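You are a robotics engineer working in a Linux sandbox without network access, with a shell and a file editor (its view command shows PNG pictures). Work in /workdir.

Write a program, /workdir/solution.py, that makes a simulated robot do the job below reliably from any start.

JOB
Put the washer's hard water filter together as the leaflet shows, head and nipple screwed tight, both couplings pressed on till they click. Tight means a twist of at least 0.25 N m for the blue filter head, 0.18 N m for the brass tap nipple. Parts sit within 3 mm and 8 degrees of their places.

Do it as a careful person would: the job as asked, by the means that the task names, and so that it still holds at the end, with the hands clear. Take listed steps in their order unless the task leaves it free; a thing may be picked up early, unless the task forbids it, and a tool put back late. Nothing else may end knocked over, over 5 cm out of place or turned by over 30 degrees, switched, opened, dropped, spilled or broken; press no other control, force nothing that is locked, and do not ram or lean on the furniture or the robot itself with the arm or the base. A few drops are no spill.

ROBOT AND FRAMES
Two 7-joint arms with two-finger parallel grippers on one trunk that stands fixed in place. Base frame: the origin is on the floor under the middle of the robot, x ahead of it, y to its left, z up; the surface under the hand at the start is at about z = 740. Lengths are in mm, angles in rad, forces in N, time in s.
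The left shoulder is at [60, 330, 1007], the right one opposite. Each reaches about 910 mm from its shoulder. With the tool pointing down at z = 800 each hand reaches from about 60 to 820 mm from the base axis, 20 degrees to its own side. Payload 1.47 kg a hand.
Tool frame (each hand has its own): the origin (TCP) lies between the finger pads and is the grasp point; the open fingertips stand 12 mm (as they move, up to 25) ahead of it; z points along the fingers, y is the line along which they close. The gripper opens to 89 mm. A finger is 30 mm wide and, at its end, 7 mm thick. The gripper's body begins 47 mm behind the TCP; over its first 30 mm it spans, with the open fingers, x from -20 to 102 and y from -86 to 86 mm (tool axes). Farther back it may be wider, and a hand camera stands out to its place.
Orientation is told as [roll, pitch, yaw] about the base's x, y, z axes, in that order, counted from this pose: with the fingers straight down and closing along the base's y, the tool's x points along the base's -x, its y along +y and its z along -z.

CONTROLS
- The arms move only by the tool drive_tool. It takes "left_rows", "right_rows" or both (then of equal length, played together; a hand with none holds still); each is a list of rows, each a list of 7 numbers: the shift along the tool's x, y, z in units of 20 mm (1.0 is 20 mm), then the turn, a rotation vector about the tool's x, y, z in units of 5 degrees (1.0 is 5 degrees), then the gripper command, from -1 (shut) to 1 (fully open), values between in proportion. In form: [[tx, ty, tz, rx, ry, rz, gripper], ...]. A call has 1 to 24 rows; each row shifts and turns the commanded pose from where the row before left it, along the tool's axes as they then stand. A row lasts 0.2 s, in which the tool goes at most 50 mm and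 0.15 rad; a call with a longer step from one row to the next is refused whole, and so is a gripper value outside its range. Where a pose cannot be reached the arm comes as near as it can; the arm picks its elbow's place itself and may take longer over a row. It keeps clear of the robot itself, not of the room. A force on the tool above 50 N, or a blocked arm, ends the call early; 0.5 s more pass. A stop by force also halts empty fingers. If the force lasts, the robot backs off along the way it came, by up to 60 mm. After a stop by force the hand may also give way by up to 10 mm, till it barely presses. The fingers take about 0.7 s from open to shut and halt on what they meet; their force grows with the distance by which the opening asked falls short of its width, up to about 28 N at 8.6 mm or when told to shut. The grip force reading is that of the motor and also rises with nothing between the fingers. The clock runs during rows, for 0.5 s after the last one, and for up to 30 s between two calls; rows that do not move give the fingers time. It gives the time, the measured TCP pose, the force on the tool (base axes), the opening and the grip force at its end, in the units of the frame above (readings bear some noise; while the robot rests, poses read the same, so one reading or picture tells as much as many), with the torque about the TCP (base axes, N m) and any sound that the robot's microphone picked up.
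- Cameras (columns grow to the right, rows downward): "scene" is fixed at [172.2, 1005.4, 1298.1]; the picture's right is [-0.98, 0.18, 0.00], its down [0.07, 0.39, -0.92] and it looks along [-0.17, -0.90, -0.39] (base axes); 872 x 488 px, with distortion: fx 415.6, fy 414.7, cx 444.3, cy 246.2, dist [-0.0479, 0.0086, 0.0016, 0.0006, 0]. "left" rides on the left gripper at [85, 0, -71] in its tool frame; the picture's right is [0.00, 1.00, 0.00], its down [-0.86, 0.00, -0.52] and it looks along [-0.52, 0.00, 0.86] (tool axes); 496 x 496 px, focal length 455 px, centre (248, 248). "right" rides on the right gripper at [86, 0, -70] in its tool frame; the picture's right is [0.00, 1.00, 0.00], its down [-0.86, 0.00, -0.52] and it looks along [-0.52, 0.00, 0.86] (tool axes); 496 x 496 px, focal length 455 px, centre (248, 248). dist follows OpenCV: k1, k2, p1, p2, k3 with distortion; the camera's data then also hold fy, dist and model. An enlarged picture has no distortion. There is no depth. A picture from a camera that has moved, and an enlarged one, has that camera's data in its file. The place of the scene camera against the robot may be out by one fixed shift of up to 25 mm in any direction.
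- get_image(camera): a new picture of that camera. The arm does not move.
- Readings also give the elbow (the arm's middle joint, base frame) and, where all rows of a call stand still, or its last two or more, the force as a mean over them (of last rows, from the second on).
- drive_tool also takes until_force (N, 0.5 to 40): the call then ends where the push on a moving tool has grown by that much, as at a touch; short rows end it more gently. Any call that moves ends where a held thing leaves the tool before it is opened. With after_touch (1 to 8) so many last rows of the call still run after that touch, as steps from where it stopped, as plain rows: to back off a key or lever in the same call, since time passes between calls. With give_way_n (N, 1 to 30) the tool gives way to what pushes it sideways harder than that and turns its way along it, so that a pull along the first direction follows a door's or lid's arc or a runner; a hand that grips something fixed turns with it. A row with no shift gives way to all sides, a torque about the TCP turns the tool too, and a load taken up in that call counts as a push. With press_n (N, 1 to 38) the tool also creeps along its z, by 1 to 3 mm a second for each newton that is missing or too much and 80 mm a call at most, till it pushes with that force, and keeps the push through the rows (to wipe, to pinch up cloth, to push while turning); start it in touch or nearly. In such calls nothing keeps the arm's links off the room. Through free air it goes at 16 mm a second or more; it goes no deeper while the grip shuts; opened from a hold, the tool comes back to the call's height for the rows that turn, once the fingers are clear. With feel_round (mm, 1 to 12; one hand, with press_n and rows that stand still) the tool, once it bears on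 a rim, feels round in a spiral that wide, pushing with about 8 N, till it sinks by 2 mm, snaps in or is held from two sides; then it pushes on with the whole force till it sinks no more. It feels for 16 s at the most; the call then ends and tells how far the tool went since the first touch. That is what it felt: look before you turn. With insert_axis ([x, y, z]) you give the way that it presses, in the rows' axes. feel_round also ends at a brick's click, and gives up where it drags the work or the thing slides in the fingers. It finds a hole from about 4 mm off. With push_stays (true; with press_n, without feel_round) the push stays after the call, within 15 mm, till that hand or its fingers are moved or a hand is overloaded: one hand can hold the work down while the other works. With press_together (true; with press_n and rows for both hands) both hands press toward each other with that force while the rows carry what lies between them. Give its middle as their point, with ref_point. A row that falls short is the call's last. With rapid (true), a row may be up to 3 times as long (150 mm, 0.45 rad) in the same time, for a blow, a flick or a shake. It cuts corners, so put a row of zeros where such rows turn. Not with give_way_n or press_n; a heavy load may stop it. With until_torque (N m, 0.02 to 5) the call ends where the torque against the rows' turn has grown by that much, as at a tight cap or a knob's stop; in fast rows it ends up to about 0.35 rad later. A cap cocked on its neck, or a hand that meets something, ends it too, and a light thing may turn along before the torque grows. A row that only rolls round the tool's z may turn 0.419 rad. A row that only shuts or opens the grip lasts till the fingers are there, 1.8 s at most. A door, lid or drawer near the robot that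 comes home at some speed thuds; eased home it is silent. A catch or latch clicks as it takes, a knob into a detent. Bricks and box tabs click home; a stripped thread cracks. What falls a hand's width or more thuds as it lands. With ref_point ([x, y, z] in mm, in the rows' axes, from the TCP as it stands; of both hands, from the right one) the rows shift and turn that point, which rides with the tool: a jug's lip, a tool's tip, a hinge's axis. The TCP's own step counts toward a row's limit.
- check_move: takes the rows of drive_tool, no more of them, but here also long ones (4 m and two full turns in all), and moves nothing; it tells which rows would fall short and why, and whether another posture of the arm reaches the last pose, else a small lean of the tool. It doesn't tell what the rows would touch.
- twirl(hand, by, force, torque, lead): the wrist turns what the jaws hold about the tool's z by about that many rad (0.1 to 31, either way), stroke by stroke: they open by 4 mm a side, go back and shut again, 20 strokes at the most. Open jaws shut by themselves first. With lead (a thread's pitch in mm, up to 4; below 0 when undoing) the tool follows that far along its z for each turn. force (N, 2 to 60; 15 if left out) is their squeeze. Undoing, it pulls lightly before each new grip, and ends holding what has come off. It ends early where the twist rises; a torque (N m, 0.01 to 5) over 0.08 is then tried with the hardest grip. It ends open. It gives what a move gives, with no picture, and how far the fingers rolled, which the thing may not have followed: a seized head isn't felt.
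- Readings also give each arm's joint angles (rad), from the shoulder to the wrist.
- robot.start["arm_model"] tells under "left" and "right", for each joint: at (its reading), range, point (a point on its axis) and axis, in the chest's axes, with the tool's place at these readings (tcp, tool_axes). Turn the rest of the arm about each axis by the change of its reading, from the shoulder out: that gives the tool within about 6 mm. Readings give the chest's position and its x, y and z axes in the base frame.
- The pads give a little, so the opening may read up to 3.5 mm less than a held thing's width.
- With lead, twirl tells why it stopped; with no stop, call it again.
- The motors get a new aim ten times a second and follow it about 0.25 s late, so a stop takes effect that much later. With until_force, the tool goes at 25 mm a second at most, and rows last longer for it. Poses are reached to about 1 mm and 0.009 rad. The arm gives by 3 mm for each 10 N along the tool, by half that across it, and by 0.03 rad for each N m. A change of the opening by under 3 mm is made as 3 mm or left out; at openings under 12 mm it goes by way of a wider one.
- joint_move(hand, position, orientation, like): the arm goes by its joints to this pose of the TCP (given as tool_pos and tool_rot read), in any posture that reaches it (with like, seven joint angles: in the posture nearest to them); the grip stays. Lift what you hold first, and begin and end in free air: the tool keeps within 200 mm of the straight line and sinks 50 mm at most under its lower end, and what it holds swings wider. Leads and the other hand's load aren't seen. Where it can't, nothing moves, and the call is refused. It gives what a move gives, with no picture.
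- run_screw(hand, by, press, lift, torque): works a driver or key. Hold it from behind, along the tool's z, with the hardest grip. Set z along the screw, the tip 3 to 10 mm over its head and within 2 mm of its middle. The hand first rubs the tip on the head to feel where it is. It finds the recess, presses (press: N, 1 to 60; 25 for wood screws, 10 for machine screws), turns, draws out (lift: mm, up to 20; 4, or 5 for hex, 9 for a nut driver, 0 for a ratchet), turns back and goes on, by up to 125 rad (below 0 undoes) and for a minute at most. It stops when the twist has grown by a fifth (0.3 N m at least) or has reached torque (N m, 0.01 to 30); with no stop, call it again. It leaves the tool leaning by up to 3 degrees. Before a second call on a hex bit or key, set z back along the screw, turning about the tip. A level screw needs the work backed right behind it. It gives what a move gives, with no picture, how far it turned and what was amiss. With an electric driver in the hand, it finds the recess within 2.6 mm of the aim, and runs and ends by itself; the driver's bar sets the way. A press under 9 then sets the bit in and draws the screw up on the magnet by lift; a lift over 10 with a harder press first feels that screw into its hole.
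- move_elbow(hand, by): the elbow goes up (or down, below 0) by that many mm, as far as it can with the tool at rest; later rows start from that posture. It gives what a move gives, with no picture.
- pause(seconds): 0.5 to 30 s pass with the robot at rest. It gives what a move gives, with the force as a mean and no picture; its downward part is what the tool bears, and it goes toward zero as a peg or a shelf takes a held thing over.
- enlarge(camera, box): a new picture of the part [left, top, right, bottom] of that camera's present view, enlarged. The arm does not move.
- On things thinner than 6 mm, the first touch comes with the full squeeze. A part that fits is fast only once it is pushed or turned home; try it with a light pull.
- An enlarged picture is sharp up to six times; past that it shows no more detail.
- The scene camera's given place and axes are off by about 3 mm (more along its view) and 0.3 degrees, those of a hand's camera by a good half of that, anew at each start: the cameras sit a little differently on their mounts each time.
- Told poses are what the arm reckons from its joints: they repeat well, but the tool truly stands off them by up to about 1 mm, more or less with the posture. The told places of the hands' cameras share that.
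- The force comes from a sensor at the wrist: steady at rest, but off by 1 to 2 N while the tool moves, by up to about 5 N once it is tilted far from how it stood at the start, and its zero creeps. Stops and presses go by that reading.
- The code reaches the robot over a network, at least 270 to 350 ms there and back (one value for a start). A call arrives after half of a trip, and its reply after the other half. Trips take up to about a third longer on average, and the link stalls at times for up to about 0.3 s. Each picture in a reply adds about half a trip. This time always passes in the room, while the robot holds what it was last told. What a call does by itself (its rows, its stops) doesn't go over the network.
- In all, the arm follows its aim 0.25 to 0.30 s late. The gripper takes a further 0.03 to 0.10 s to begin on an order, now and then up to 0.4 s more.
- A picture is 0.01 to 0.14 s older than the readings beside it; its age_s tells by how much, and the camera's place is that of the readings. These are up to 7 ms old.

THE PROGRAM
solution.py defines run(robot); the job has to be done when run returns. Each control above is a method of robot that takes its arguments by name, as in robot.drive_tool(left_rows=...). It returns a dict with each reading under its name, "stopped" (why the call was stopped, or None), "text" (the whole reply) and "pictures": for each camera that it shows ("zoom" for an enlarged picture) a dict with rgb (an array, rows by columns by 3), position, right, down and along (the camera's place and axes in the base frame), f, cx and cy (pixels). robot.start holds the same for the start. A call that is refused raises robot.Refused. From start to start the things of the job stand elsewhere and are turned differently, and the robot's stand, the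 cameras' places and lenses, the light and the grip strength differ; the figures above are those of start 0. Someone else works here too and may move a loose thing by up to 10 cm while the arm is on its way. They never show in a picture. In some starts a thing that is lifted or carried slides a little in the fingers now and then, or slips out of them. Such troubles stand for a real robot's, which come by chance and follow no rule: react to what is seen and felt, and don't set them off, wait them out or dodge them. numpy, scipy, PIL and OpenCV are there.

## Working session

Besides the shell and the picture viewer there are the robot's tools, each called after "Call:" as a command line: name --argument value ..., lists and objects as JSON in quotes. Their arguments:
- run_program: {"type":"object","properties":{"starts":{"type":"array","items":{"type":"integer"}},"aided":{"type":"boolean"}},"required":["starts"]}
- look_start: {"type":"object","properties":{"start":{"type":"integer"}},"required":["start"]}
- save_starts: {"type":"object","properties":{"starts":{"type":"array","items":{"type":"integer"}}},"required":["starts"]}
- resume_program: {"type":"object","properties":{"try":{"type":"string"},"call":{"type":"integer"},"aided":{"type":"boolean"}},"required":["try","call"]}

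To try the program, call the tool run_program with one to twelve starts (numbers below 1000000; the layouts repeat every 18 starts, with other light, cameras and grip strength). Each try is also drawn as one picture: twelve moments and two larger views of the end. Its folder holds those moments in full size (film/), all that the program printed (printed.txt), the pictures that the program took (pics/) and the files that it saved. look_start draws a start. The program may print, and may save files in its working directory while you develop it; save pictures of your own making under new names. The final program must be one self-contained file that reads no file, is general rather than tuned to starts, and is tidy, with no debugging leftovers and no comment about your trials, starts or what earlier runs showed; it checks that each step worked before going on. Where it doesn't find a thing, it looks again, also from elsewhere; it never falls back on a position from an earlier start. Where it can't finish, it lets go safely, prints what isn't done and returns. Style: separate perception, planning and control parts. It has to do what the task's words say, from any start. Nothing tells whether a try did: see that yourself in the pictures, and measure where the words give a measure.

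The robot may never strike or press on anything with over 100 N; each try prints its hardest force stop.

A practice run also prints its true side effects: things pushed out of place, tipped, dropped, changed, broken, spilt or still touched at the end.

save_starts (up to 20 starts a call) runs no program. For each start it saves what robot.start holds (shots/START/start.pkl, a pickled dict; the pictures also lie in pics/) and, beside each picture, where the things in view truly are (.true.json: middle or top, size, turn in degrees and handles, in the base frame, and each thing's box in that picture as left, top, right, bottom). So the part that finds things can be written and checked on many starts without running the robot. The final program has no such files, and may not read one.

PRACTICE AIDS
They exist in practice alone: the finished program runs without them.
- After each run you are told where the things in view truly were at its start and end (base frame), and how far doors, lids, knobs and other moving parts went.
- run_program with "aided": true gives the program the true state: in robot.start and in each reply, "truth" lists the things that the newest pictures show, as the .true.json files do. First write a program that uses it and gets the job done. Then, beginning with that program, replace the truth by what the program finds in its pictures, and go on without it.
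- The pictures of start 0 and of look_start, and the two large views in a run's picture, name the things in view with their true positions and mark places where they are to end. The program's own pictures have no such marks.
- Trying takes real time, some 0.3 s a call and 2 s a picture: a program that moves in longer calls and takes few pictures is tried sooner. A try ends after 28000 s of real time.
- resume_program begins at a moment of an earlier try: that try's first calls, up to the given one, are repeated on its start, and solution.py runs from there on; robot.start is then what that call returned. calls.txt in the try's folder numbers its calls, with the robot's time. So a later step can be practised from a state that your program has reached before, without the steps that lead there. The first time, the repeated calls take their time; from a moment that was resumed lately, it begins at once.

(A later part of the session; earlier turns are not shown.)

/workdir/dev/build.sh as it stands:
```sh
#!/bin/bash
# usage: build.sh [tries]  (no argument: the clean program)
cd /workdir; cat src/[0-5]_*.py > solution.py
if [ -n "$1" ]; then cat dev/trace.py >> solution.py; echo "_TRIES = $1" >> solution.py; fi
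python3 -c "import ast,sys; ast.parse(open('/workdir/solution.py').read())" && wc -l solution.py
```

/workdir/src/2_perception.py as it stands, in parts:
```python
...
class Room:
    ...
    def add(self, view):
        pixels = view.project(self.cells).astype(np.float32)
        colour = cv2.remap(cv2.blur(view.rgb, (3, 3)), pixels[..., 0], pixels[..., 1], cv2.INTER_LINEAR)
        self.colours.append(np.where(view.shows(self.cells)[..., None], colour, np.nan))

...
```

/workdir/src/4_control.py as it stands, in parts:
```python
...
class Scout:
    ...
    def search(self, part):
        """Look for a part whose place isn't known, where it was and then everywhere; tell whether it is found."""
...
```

```bash
cd /workdir; sed -n 305,447p src/2_perception.py; n=$(grep -n "SEAT.*orange" runs/052_start273/log.txt | head -1 | cut -d: -f1); sed -n "1,$((n))p" runs/052_start273/log.txt | grep -v " joint " | cut -c1-170 | tail -42
```

```text
        guess = resting(part, np.zeros(3), *way)
        guesses.append(resting(part, view.on_level(spot, guess.middle[2]), *way))
    return guesses


def settle(view, thing):
    """Refine a thing that rests on the table, or on something level."""
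    if thing.part is BOWL:
        return refine(view, thing, np.array([5, 5, 0, 0, 0, 0.2]))
    if abs(thing.pose.z[2]) > 0.99:
        return refine(view, thing, np.array([5, 5, 0, 0, 0, 0]))
    return refine(view, thing, np.array([5, 5, 0.3, 0, 0.05, 0.2]), tilted(heading_of(thing.pose.z)))


def likely_spots(view, part, allowed, count=3):
    """Pixels round which the part's key paint stands out from the table."""
    size = view.scale * view.shrink * (38 if part is BOWL else part.shape.radius)
    paint = view.darkness if part is RING else view.paints[part.key_paint]
    inside, around = (cv2.GaussianBlur(paint * view.clear_small, (0, 0), k * size) for k in (0.55, 1.6))
    response = inside - 0.8 * around
    on_wood = cv2.GaussianBlur(view.paints[WOOD], (0, 0), size + 12 * view.scale * view.shrink) > 0.25
    rows, columns = np.nonzero((response == ndimage.maximum_filter(response, int(size) | 1)) & (response > 0.025) & on_wood)
    spots = (np.column_stack([columns, rows]) + 0.5) / view.shrink - 0.5
    spots = spots[np.argsort(-response[rows, columns])]
    return [spot for spot in spots if allowed(view.on_level(spot, TABLE + 10))][:count]


def detect_at(view, part, spot, fallen=False, reach=14.0):
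    """The best way in which the part could rest within reach of this pixel."""
    step = 4.3 if part is BOWL else 2.0
    rough = [best_match(view, [guess], reach, step) for guess in ways_to_rest(part, view, spot, fallen)]
    rough = sorted(rough, key=BY_MATCH, reverse=True)[:3]
    return max([settle(view, best_match(view, [thing], step, 0.7)) for thing in rough
                if thing.match >= 0.6 * rough[0].match], key=BY_MATCH)


def detect(view, part, allowed, fallen):
    """Places where the picture seems to show the part. The thin ring may lie beside a darker thing."""
    reach = {BOWL: 30.0, RING: 60.0}.get(part, 14.0)
    return [detect_at(view, part, spot, fallen, reach) for spot in likely_spots(view, part, allowed)]


def identify(view, guess, parts, fallen):
    """Which of the parts an enlarged view shows where this one was guessed."""
    spot = view.project(guess.middle)
    rivals = [recheck(view, guess, fallen)]
    if guess.part is not BOWL:
        rivals += [detect_at(view, part, spot) for part in parts if part is not guess.part]
    return max(rivals, key=BY_MATCH)


def recheck(view, thing, fallen=True):
    """The thing as this picture shows it, if it is still about where it was."""
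    if thing.part is BOWL:
        turned = [Thing(BOWL, thing.pose.rolled(angle * DEG)) for angle in (0, -6, 6)]
        as_before = refine(view, thing, np.array([1.0, 1.0, 0, 0, 0, 0.02]))
        afresh, margin = settle(view, best_match(view, turned, 9.0, 1.0)), 0.04
    else:
        as_before = settle(view, best_match(view, [thing], 9.0, 1.0))
        afresh = detect_at(view, thing.part, view.project(thing.middle), fallen)
        margin = CLEARLY_BETTER if abs(afresh.tilt - as_before.tilt) > 45 * DEG else 0.02
    return afresh if afresh.match > as_before.match + margin else as_before


def fit_landmark(view, landmark):
    """Where an upright part of the filter is, at its known height."""
    return refine(view, best_match(view, [landmark], 5.0, 0.7), np.array([3.0, 3.0, 0, 0, 0, 0]))


def fit_droop(view, load):
    """How a ring hangs from the fingers that hold its wall."""
    grip = UP * finger_reach(RING.width)
    droops = np.arange(-24, 25, 1.5) * DEG
    hangs = [Pose(grip, turn([droop, 0, 0])) @ load.pose.shifted(-grip) for droop in droops]
    matches = np.array([best_match(view, [Thing(RING, view.tool @ hang)], 1.5, 0.5, view.tool.R.T[:2]).match for hang in hangs])
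    best = np.argmax(matches - 0.5 * np.minimum(np.abs(droops), 0.1))
    return Thing(RING, hangs[best], float(matches[best]))


def fit_in_hand(view, load):
    """Where a held part sits between the fingers: a little aside, or sunk along their pads."""
    if load.part is RING:
        return fit_droop(view, load)
    expected = Thing(load.part, view.tool @ load.pose)
    sight, across = unit(expected.middle - view.eye), view.tool.R[:, 1]
    axes = np.column_stack([unit(np.cross(across, sight)), across, sight])
    sunk = best_match(view, [replace(expected, pose=expected.pose.shifted(-4 * UP))], 9.0, 0.5, UP[None])
    kept, sunk = (refine(view, guess, np.array([1.0, 0.2, 2.0, 0.0, 0.01, 0.0]), axes) for guess in (expected, sunk))
    best = sunk if sunk.match > kept.match + CLEARLY_BETTER else kept
    aside, down = (np.linalg.solve(np.column_stack([way, across, sight]), best.middle - expected.middle)[0] * way
                   for way in (unit(np.cross(across, UP)), UP))
    shift = aside if np.linalg.norm(aside) < 1.8 else down
    return Thing(load.part, view.tool.inverse() @ expected.pose.shifted(shift), best.match)


def paint_share(view, points, paint):
    """How much of this paint the picture shows at these points."""
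    columns, rows = np.round(view.small(points[view.shows(points)])).astype(int).T
    return float(view.paints[paint][rows, columns].sum()) / max(len(rows), 1)


def shows_paint(view, thing):
    """Whether the picture has the thing's key paint where it should be."""
    features = thing.part.shape.features(thing.pose, view.eye)
    return paint_share(view, features.faces[features.paints == thing.part.key_paint], thing.part.key_paint) > 0.25


def shows_ribs(view, strainer):
    """Whether light and dark alternate round the strainer's disc."""
    pixels = np.round(view.project(strainer.pose.apply(Solid.around(15.0, 2.8, np.arange(0, 360, 4) * DEG)))).astype(int)
    tones = view.tone[..., 1][tuple(np.clip(pixels, 0, len(view.tone) - 1).T[::-1])]
    return np.median(np.abs(np.diff(tones))) > 0.22


def fit_height(view, thing, low, high):
    """The part, kept on its upright axis, at the height between these that suits the picture best."""
    middle = Thing(thing.part, Pose(at_height(thing.pose.p, TABLE + (low + high) / 2), thing.pose.R))
    guesses = [replace(middle, pose=middle.pose.shifted(UP * z)) for z in np.arange(low - high, high - low + 1, 8.0) / 2]
    up_and_across = np.array([UP, unit(np.cross(UP, view.eye - middle.middle))])
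    return refine(view, best_match(view, guesses, 3.0, 0.5, up_and_across), np.array([0.3, 0.3, 2.0, 0.01, 0.01, 0.0]))


def fit_ring(view, home):
    """The ring as it lies on its flange, is wedged aslant on the neck, hangs from it or rests on the rim."""
    across = unit(np.cross(UP, view.eye - home.middle))

    def by_flanks(ring):
        top = ring.pose.apply(Solid.around(25.6, 5.0, np.arange(0, 360, 3) * DEG))
        top = top[np.argsort(top @ across)]
        black = np.mean([paint_share(view, flank, BLACK) for flank in (top[:15], top[-15:])])
        return replace(ring, match=ring.match * float(ramp(black, 0.1, 0.8)))

    def fitted(ways, freedom):
        guesses = [Thing(RING, Pose(at_height(home.pose.p + aside * level(heading), TABLE + height), tilted(heading, tilt * DEG)))
                   for height, aside, tilt in ways for heading in (HEADINGS if tilt else [0.0])]
        guesses = sorted((by_flanks(best_match(view, [guess], 3.0, 1.0)) for guess in guesses), key=BY_MATCH)
        return [by_flanks(refine(view, guess, np.array(freedom))) for guess in guesses[-4:]]

    askew = [(NECK_TOP, 0, 0), (93.5, 0, 12), (94.5, 0, 16), (94.5, 0, 21), (94, 5, 30), (93.5, 8, 39), (93, 10, 47), (92.5, 11, 55)]
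    return max(fitted([(home.pose.p[2] - TABLE, 0, 0)], [1.0, 1.0, 1.0, 0.01, 0.01, 0.0])
               + fitted(askew, [1.5, 1.5, 1.5, 0.08, 0.08, 0.08]), key=BY_MATCH)


 141    0.0 FIT orange cartridge
 145  276.1     L rows1 g89 [260.0, 529.9, 1080.1] h-50 l0 F [-0.1, 0.1, -0.3] T [-0.03, -0.03, 0.0] o 88.7 
 157  294.4   identify p6 orange cartridge m0.81 at [ 745.5 -135.4  758.5] tilt 92.5 h110 moved [-0.3 -0.   0. ] err [ 0.5 -0.4 -0.5] true tilt 90
 157  294.4 STATION_BOWL
 157  294.4 TAKE right orange cartridge cost 31.2
 158  299.1     R rows1 g44 [513.6, -260.2, 1171.6] h165 l7 F [-0.1, -0.1, -0.3] T [0.03, -0.01, 0.0] o 44.5 
 160  303.1   recheck p7 orange cartridge m0.81 at [ 744.5 -135.3  758.4] tilt 90.3 h111 moved [-1.   0.2 -0.2] err [-0.5 -0.3 -0.6] true tilt 90
 161  305.0     R rows1 g44 [715.7, -146.4, 834.4] h21 l10 F [0.0, -0.3, -0.3] T [0.04, 0.0, 0.01] o 44.5 
 162  308.9     R rows10 g44 f5 [725.8, -142.6, 775.5] h21 l10 F [0.0, -0.4, -0.3] T [0.06, 0.0, 0.02] o 44.5 
 163  310.4     R rows1 g15 [725.4, -142.7, 775.0] h21 l10 F [-0.1, -0.3, 0.2] T [0.04, -0.01, 0.02] o 26.0 
 164  311.8     R rows3 g15 [725.7, -143.1, 803.0] h21 l10 F [0.0, 0.2, -0.4] T [-0.02, 0.01, 0.01] o 26.0 
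 165  311.8   fit_in_hand p8 orange cartridge m0.64 at [ 744.4 -135.2  786.5] tilt 92.7 h111 moved [0.4 0.2 0. ] err [-0.6 -0.2  0.5] true tilt 90
 165  311.8 SET_DOWN right orange cartridge@[460.  120.  759.1] t93 h-90 
 168  320.8     R rows13 g15 f3.5 [481.1, 120.1, 775.4] h-180 l10 F [-0.2, 0.1, 0.8] T [0.0, -0.03, -0.01] o 26.0 stopped in row 12 
 169  322.1     R rows1 g44 [481.1, 120.1, 775.3] h-180 l10 F [-0.1, 0.1, 0.0] T [-0.01, -0.02, -0.02] o 44.5 
 170  324.3     R rows7 g44 [494.1, 120.0, 849.0] h-180 l10 F [0.2, -0.1, -0.1] T [0.02, 0.05, -0.01] o 44.5 
 170  324.3 TAKE left orange cartridge cost 2.8
 171  326.8     L rows1 g55 [260.2, 530.1, 1079.8] h-50 l0 F [-0.1, 0.3, -0.3] T [-0.05, -0.04, -0.01] o 54.7 
 174  332.4   recheck p9 orange cartridge m0.87 at [477.8 121.3 758.5] tilt 88.1 h92 moved [17.8  1.3 -0.5] err [-1.2  1.3 -0.5] true tilt 90
 174  332.4 TROUBLE Replan 
 174  332.4 FIT orange cartridge
 174  332.4 MAKE_ROOM orange cartridge
 174  332.4 STATION_BOWL
 174  332.4 TAKE left orange cartridge cost 2.9
 177  338.3   recheck p10 orange cartridge m0.85 at [477.9 120.5 758.6] tilt 90.2 h91 moved [ 0.1 -0.7  0. ] err [-1.1  0.5 -0.4] true tilt 90
 178  339.9     L rows1 g55 [477.4, 182.7, 807.5] h-89 l50 F [2.4, -1.2, -0.8] T [0.01, 0.23, -0.26] o 54.7 
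 179  343.8     L rows10 g55 f5 [477.6, 136.7, 768.9] h-89 l50 F [2.5, -1.1, -0.7] T [0.0, 0.25, -0.28] o 54.7 
 180  345.3     L rows1 g26 [477.6, 136.8, 769.0] h-89 l50 F [2.6, -1.1, -0.5] T [0.0, 0.25, -0.28] o 37.2 
 181  346.8     L rows3 g26 [477.3, 136.6, 796.7] h-89 l50 F [2.3, -1.1, -1.1] T [0.0, 0.22, -0.27] o 37.2 
 182  346.8   fit_in_hand p11 orange cartridge m0.65 at [477.2 120.9 786.3] tilt 88.0 h91 moved [ 0.  -0.1  0. ] err [-0.8  0.9  0.3] true tilt 90
 182  346.8 SET_DOWN left orange cartridge@[460.  120.  754.9] t6 h60 
 185  355.0     L rows13 g26 f3.5 [456.4, 112.6, 773.3] h-120 l32 F [-1.4, 0.9, -0.2] T [-0.08, -0.21, -0.13] o 37.2 stopped in row 10 
 186  356.3     L rows1 g55 [456.4, 112.6, 773.2] h-120 l32 F [-1.4, 0.8, -0.5] T [-0.08, -0.22, -0.13] o 55.3 
 187  358.5     L rows7 g55 [435.8, 78.2, 837.0] h-120 l32 F [-1.5, 1.0, -0.8] T [-0.09, -0.22, -0.15] o 55.3 
 187  358.5 TAKE right orange cartridge cost 0.2
 190  367.0     R rows1 g55 [459.1, 118.5, 852.3] h0 l0 F [-0.2, -0.3, -0.1] T [0.03, -0.03, -0.01] o 55.3 
 191  367.0   recheck p12 orange cartridge m0.88 at [458.7 118.9 753. ] tilt 0.0 h0 moved [-0.6  0.1 -0. ] err [-1.3 -0.1 -0. ] true tilt 0
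 192  368.7     R rows1 g55 [458.7, 118.9, 837.6] h0 l0 F [0.1, -0.4, -0.1] T [0.05, 0.03, -0.01] o 55.3 
 193  372.6     R rows10 g55 f5 [458.5, 119.2, 777.1] h0 l0 F [0.3, -0.1, -0.1] T [0.0, 0.04, 0.0] o 55.3 
 194  374.1     R rows1 g26 [458.5, 119.2, 777.2] h0 l0 F [0.1, 0.0, 0.0] T [0.0, 0.03, -0.01] o 37.2 
 195  375.5     R rows3 g26 [458.3, 118.6, 805.5] h0 l0 F [-0.3, -0.2, -0.5] T [0.02, -0.04, 0.0] o 37.2 
 195  375.5 SEAT right orange cartridge
```

```bash
cd /workdir; for r in runs/0[3-5]*_start*; do grep -H "has slipped" $r/printed.txt 2>/dev/null; done | sed 's/runs\///; s/\/printed.txt:Trying again: the//' | awk '{print}' | sort -t_ -k2,2 -u | column -c 200; ls -d runs/0[3-5]*_start* | sed 's/.*start//' | sort -u | wc -l
```

```text
103bash: column: command not found
```

```bash
cd /workdir; dev/build.sh; python3 -m pyflakes solution.py 2>&1 | head; python3 - <<'E'
import ast,re,collections
s=open('/workdir/solution.py').read()
t=ast.parse(s)
names=collections.Counter(re.findall(r'[A-Za-z_]\w*',s))
for n in ast.walk(t):
    if isinstance(n,(ast.FunctionDef,ast.ClassDef)) and names[n.name]<2: print('unused',n.name)
    if isinstance(n,ast.Name) and isinstance(n.ctx,ast.Store) and names[n.id]<2: print('unused var',n.id,n.lineno)
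    if isinstance(n,ast.Attribute) and isinstance(n.ctx,ast.Store) and names[n.attr]<2: print('unused attr',n.attr,n.lineno)
    if isinstance(n,ast.alias) and names[(n.asname or n.name)]<2: print('unused import',n.name)
L=s.split('\n')
print(collections.Counter(min(len(l)//5*5,145) for l in L if len(l)>=120))
E
```

```text
2321 solution.py
python3.13: No module named pyflakes
unused __matmul__
Counter({120: 23, 125: 12, 130: 5, 135: 4, 140: 1})
```

```bash
cd /workdir; for r in runs/0[3-5]*_start*; do grep -H "has slipped" $r/printed.txt 2>/dev/null; done | sed 's/runs\///; s/\/printed.txt:Trying again: the//' | sort -t_ -k2,2 -u | tr '\n' ';'; echo; awk 'length>120 {print NR": "length": "$0}' solution.py
```

```text
031_start103 sealing ring has slipped.;031_start113 yellow coupling has slipped.;031_start115 yellow coupling has slipped.;048_start2 steel strainer has slipped.;048_start2/printed.txt:While clearing up: the steel strainer has slipped.;035_start201 grey coupling has slipped.;035_start205 tap nipple has slipped.;040_start225 filter bowl has slipped.;040_start225 yellow coupling has slipped.;040_start229 green divider has slipped.;040_start229 grey coupling has slipped.;040_start232 filter bowl has slipped.;040_start234 tap nipple has slipped.;041_start236 grey coupling has slipped.;041_start236 sealing ring has slipped.;041_start238 steel strainer has slipped.;041_start238 tap nipple has slipped.;041_start238 yellow coupling has slipped.;042_start250 tap nipple has slipped.;042_start250 white cartridge has slipped.;042_start254 sealing ring has slipped.;042_start255 filter bowl has slipped.;042_start255 green divider has slipped.;042_start255 white cartridge has slipped.;042_start259 tap nipple has slipped.;042_start259/printed.txt:While clearing up: the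 tap nipple has slipped.;050_start261 tap nipple has slipped.;050_start267 grey coupling has slipped.;050_start267 tap nipple has slipped.;050_start268 filter bowl has slipped.;050_start268 tap nipple has slipped.;050_start270 sealing ring has slipped.;051_start273 orange cartridge has slipped.;051_start277 orange cartridge has slipped.;051_start277 white cartridge has slipped.;047_start9 filter bowl has slipped.;047_start9 filter head has slipped.;047_start9/printed.txt:While clearing up: the filter bowl has slipped.;031_start98 yellow coupling has slipped.;
285: 123: ORANGE_CARTRIDGE = Part("orange cartridge", cartridge(26, ORANGE, ORANGE), ORANGE, 37.0, 13.0, 37.0, (90 * DEG,), (), True)
308: 129: SPIGOT = Part("spigot", Solid((0, 0, ANY), (7, 0, BLUE), (7, 14.8, BLUE), (5.8, 16, BLUE), (3.8, 16, BLACK), (0, 16, ANY)), WOOD)
604: 124:         slopes = [np.linalg.norm(gx * np.cos(a) + gy * np.sin(a), axis=2) for a in np.arange(EDGE_BINS) * np.pi / EDGE_BINS]
717: 122:         ways += [(heading, tilt, TABLE) for heading in HEADINGS[:1 if tilt == np.pi else 12 if part.reversible else None]]
741: 124:     rows, columns = np.nonzero((response == ndimage.maximum_filter(response, int(size) | 1)) & (response > 0.025) & on_wood)
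794: 128:     matches = np.array([best_match(view, [Thing(RING, view.tool @ hang)], 1.5, 0.5, view.tool.R.T[:2]).match for hang in hangs])
829: 121:     pixels = np.round(view.project(strainer.pose.apply(Solid.around(15.0, 2.8, np.arange(0, 360, 4) * DEG)))).astype(int)
837: 121:     guesses = [replace(middle, pose=middle.pose.shifted(UP * z)) for z in np.arange(low - high, high - low + 1, 8.0) / 2]
853: 130:         guesses = [Thing(RING, Pose(at_height(home.pose.p + aside * level(heading), TABLE + height), tilted(heading, tilt * DEG)))
858: 133:     askew = [(NECK_TOP, 0, 0), (93.5, 0, 12), (94.5, 0, 16), (94.5, 0, 21), (94, 5, 30), (93.5, 8, 39), (93, 10, 47), (92.5, 11, 55)]
896: 125:         warmth = [np.log((colour[..., 1] + 5) / (colour[..., 2] + 5))[self.XS > self.near + 20].T for colour in self.colours]
902: 121:         large = other & ndimage.binary_opening(ndimage.binary_closing(other, np.ones((3, 3))) | ~seen, np.ones((14, 14)))
924: 128:         return np.minimum.reduce([points[..., 0] - self.near, points[..., 1] - self.wall, self.behind(points) - points[..., 0]])
951: 124:         self.tool = chest @ Pose(np.array(model["tcp"]), Rotation.from_matrix(np.transpose(model["tool_axes"])).as_matrix())
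971: 125:         """Centres and radii of balls that contain the arm, whose forearm bulges outward; the last three contain its hand."""
981: 137:             (0, 0, -300, 52), (0, 0, -247, 52), (0, 0, -208, 42), (0, 0, -170, 42), (0, 0, -100, 62), (0, 0, -30, 62), (85, 0, -85, 35))]
996: 124:             step = np.linalg.solve(slopes @ slopes.transpose(0, 2, 1) + 1e-3 * np.eye(5), slopes @ error[..., None])[..., 0]
1005: 121:         possible = ((np.linalg.norm(places - tips, axis=1) < 2) & (np.linalg.norm(error, axis=1) < 0.02) & (spare > 0.12)
1022: 139:     link = [point for x in (-12, 12) for point in np.linspace((x, inner + 22, tip - 34), (x, 53 + 0.4 * opening, -35 - 0.35 * opening), 4)]
1025: 122:     body = (spread_over((-22, 28), (-53, 53), (-45, -100)) + spread_over((-38, 38), (-50, 50), (-110, -180), spacing=25.0)
1043: 143:     return [spigot] + [np.vstack([loop, loop + UP * top]) for loop, top in ((part.shape.rim, BASE_HEIGHT), (outline_points(FLANGE), PORT_TOP))]
1089: 127:         spans = [(x, 31.0, BASE_HEIGHT) for x in (-5.0, 20.0, 45.0)] + [(0.0, 28.0, NECK_TOP), (SPIGOT_PLACE, 7.0, SPIGOT_TOP)]
1095: 124:         posts = [post for part, thing in self.things.items() if part not in ignore for post in self.posts_of(thing, ignore)]
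1316: 124:         mouth, depth = self.world.seat(step.part, step.mouth).pose, step.mouth - (step.home if step.clicks else step.lodged)
1368: 129:             if room[i] > part.shape.radius + 20 and len(spots) < count and all(level_distance(places[i], s) > 70 for s in spots):
1386: 126:         return cheapest(*self._landings(hand, hand.load, hand.opening + 18, goals_for), f"put the {hand.load.part.name} down")
1449: 121:         return np.where(np.minimum(axis, toe) < 42, np.inf, costs + 8 * ramp(axis, 105, 45) ** 2 + 2 * ramp(toe, 70, 40))
1466: 130:         grasps = self.ranked([g for hand, lean in product(self.hands, leans) for g in top_grasps(hand, bowl, lean * DEG, higher)])
1467: 127:         return self._best_move(grasps[:14], lambda _: ([Thing(BOWL, stations[i]) for i in best], costs[best]), "move the bowl")
1508: 132:         """Clear routes to the goal that cross over at this height or more, the shortest first, as lists of (pose, joint angles)."""
1512: 136:             return [pose.shifted(way * (z - pose.p[2])) for z in CROSSING_HEIGHTS if z > pose.p[2] + 10 and z >= height for way in ways]
1519: 138:         for stage, needless in ((above(hand.pose), hand.pose.p[2] + 10 >= height), (hubs, True), (above(goal), goal.p[2] + 10 >= height)):
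1527: 122:         for way in sorted(ways, key=lambda way: (0.4 + np.linalg.norm(np.diff(angles[list(way)], axis=0), axis=1)).sum()):
1568: 131:         self.arm = Arm(start["arm_model"][side], Pose(np.array(start["chest position"], float), np.transpose(start["chest axes"])))
1641: 126:         return [Pose(start.p + k * (goal.p - start.p), turn(k * rotation) @ start.R) for k in np.arange(1, count + 1) / count]
1770: 126:             if guess.match < needed or not vacant(guess.middle) or any(level_distance(guess.middle, v) < 20 for v in visited):
1786: 125:         self.world.things = {part: thing for part, thing in self.world.things.items() if self.world.room.holds(thing.middle)}
1876: 123:         on_rim = step.part is WASHER and paint_share(view, mouth.pose.apply(Solid.around(13.0, 0.0, HEADINGS)), RED) > 0.14
1887: 121:         view = hand.view(seat.middle, (step.mouth - step.home + step.part.shape.height) / 3 + step.part.shape.radius + 8)
1919: 124:         if np.linalg.norm(seen.middle - believed.middle) > 9 or max(abs(swivel), abs(seen.tilt - believed.tilt)) > 10 * DEG:
1921: 121:         correction = Pose(at_height(seen.middle, believed.middle[2]), tilted(swivel)) @ Pose(-believed.middle, np.eye(3))
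1979: 124:         """How hard to lower a part: a push on the rim would tip the washer, and a tipped washer takes a push to flatten."""
1992: 123:             if hand.load_height < step.lodged + 0.5 * depth + 0.2 or not self._lift_off(hand, unladen, step.mouth + HOVER):
```

```bash
cd /workdir; python3 - <<'E'
import glob,re
seen=set()
for f in sorted(glob.glob('runs/0[345][0-9]_start*/log.txt')):
    st=f.split('start')[1].split('/')[0]
    if f[5:8] in('047','048'): continue
    L=open(f).read().split('\n')
    for i,l in enumerate(L):
        m=re.search(r'TROUBLE Trouble the (.*) has slipped',l)
        if m and (st,m[1]) not in seen:
            seen.add((st,m[1]))
            j=i-1
            k=max(k for k in range(i) if ' TAKE ' in L[k]) if any(' TAKE ' in x for x in L[:i]) else 0
            grip=[x for x in L[k:i] if re.search(r' [LR] rows3 ',x)]
            t0=float(grip[0].split()[1]) if grip else float('nan')
            pos=re.search(r'([LR]) (\w+).*?\[(.*?)\]',L[j])
            nxt=next((x for x in L[i:] if 'identify' in x and m[1] in x),'')
            q=re.search(r'at \[(.*?)\] tilt (\S+)',nxt)
            print(f[5:8],st,m[1],pos and pos[2],pos and pos[3],f"dt {float(l.split()[1])-t0:.1f}", '->',q and (q[1],q[2]))
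E
```

```text
031 103 sealing ring rows3 419.2, 98.2, 874.9 dt 41.4 -> ('461.2 158.7 742.5', '0.0')
031 113 yellow coupling rows13 640.3, -281.4, 774.8 dt 7.8 -> (' 640.4 -349.7  752. ', '102.0')
031 115 yellow coupling joint 557.3, -236.6, 841.0 dt 5.8 -> (' 560.5 -246.7  751.9', '100.4')
031 98 yellow coupling rows3 622.9, -274.4, 798.8 dt 0.0 -> (' 623.2 -288.1  752. ', '100.9')
035 201 grey coupling joint 526.8, -148.0, 811.8 dt 4.5 -> (' 491.5 -173.9  763. ', '0.0')
035 205 tap nipple joint 742.5, -75.9, 833.3 dt 2.4 -> ('751.4 -82.2 753.8', '112.8')
040 225 filter bowl rows3 462.5, -379.0, 865.7 dt 0.0 -> (' 466.  -383.4  791. ', '0.0')
040 225 yellow coupling joint 459.3, -63.7, 835.0 dt 5.5 -> ('469.8   4.4 752. ', '101.3')
040 229 green divider joint 384.2, 77.3, 910.2 dt 3.1 -> ('378.6  59.2 746. ', '0.0')
040 229 grey coupling joint 519.6, -164.7, 835.1 dt 4.2 -> ('500.1 -38.1 751.9', '99.1')
040 232 filter bowl joint 567.9, -146.2, 883.4 dt 2.1 -> (' 592.6 -230.6  791. ', '0.0')
040 234 tap nipple rows3 457.4, -170.4, 799.3 dt 0.0 -> (' 464.  -179.5  753.8', '113.2')
041 236 sealing ring rows3 449.7, 98.1, 874.3 dt 55.9 -> None
041 236 grey coupling joint 508.3, -44.6, 924.7 dt 4.1 -> ('511.2 -45.8 763. ', '0.0')
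041 238 steel strainer rows3 608.7, -167.9, 798.3 dt 0.0 -> (' 608.7 -168.   746. ', '0.0')
041 238 tap nipple rows3 601.0, -243.6, 804.6 dt 0.0 -> (' 602.2 -243.9  759. ', '0.0')
041 238 yellow coupling rows3 657.5, 183.5, 798.3 dt 0.0 -> ('649.9 170.5 751.9', '101.5')
050 261 tap nipple rows3 536.0, -64.4, 797.6 dt 0.0 -> ('543.8 -72.3 753.8', '113.3')
050 267 tap nipple joint 540.2, -120.8, 804.6 dt 1.0 -> (' 543.  -123.4  759. ', '0.0')
050 267 grey coupling joint 504.0, -131.7, 901.5 dt 9.7 -> (' 437.5 -269.9  751.9', '103.7')
050 268 filter bowl rows13 381.1, 179.1, 865.9 dt 2.6 -> ('376.1 167.7 791. ', '0.0')
050 268 tap nipple rows3 445.8, -129.6, 797.2 dt 0.0 -> (' 417.6 -125.9  754. ', '91.4')
050 270 sealing ring joint 513.6, 21.0, 922.7 dt 3.0 -> ('490.6 -90.5 742.5', '0.0')
051 273 orange cartridge joint 509.9, -48.8, 886.7 dt 1.9 -> (' 745.8 -135.2  758.5', '92.5')
051 277 white cartridge joint 565.0, 111.6, 855.4 dt 1.4 -> ('564.7 194.4 758.4', '87.5')
051 277 orange cartridge rows3 668.4, -171.9, 805.3 dt 0.0 -> (' 671.  -189.2  753. ', '0.0')
```

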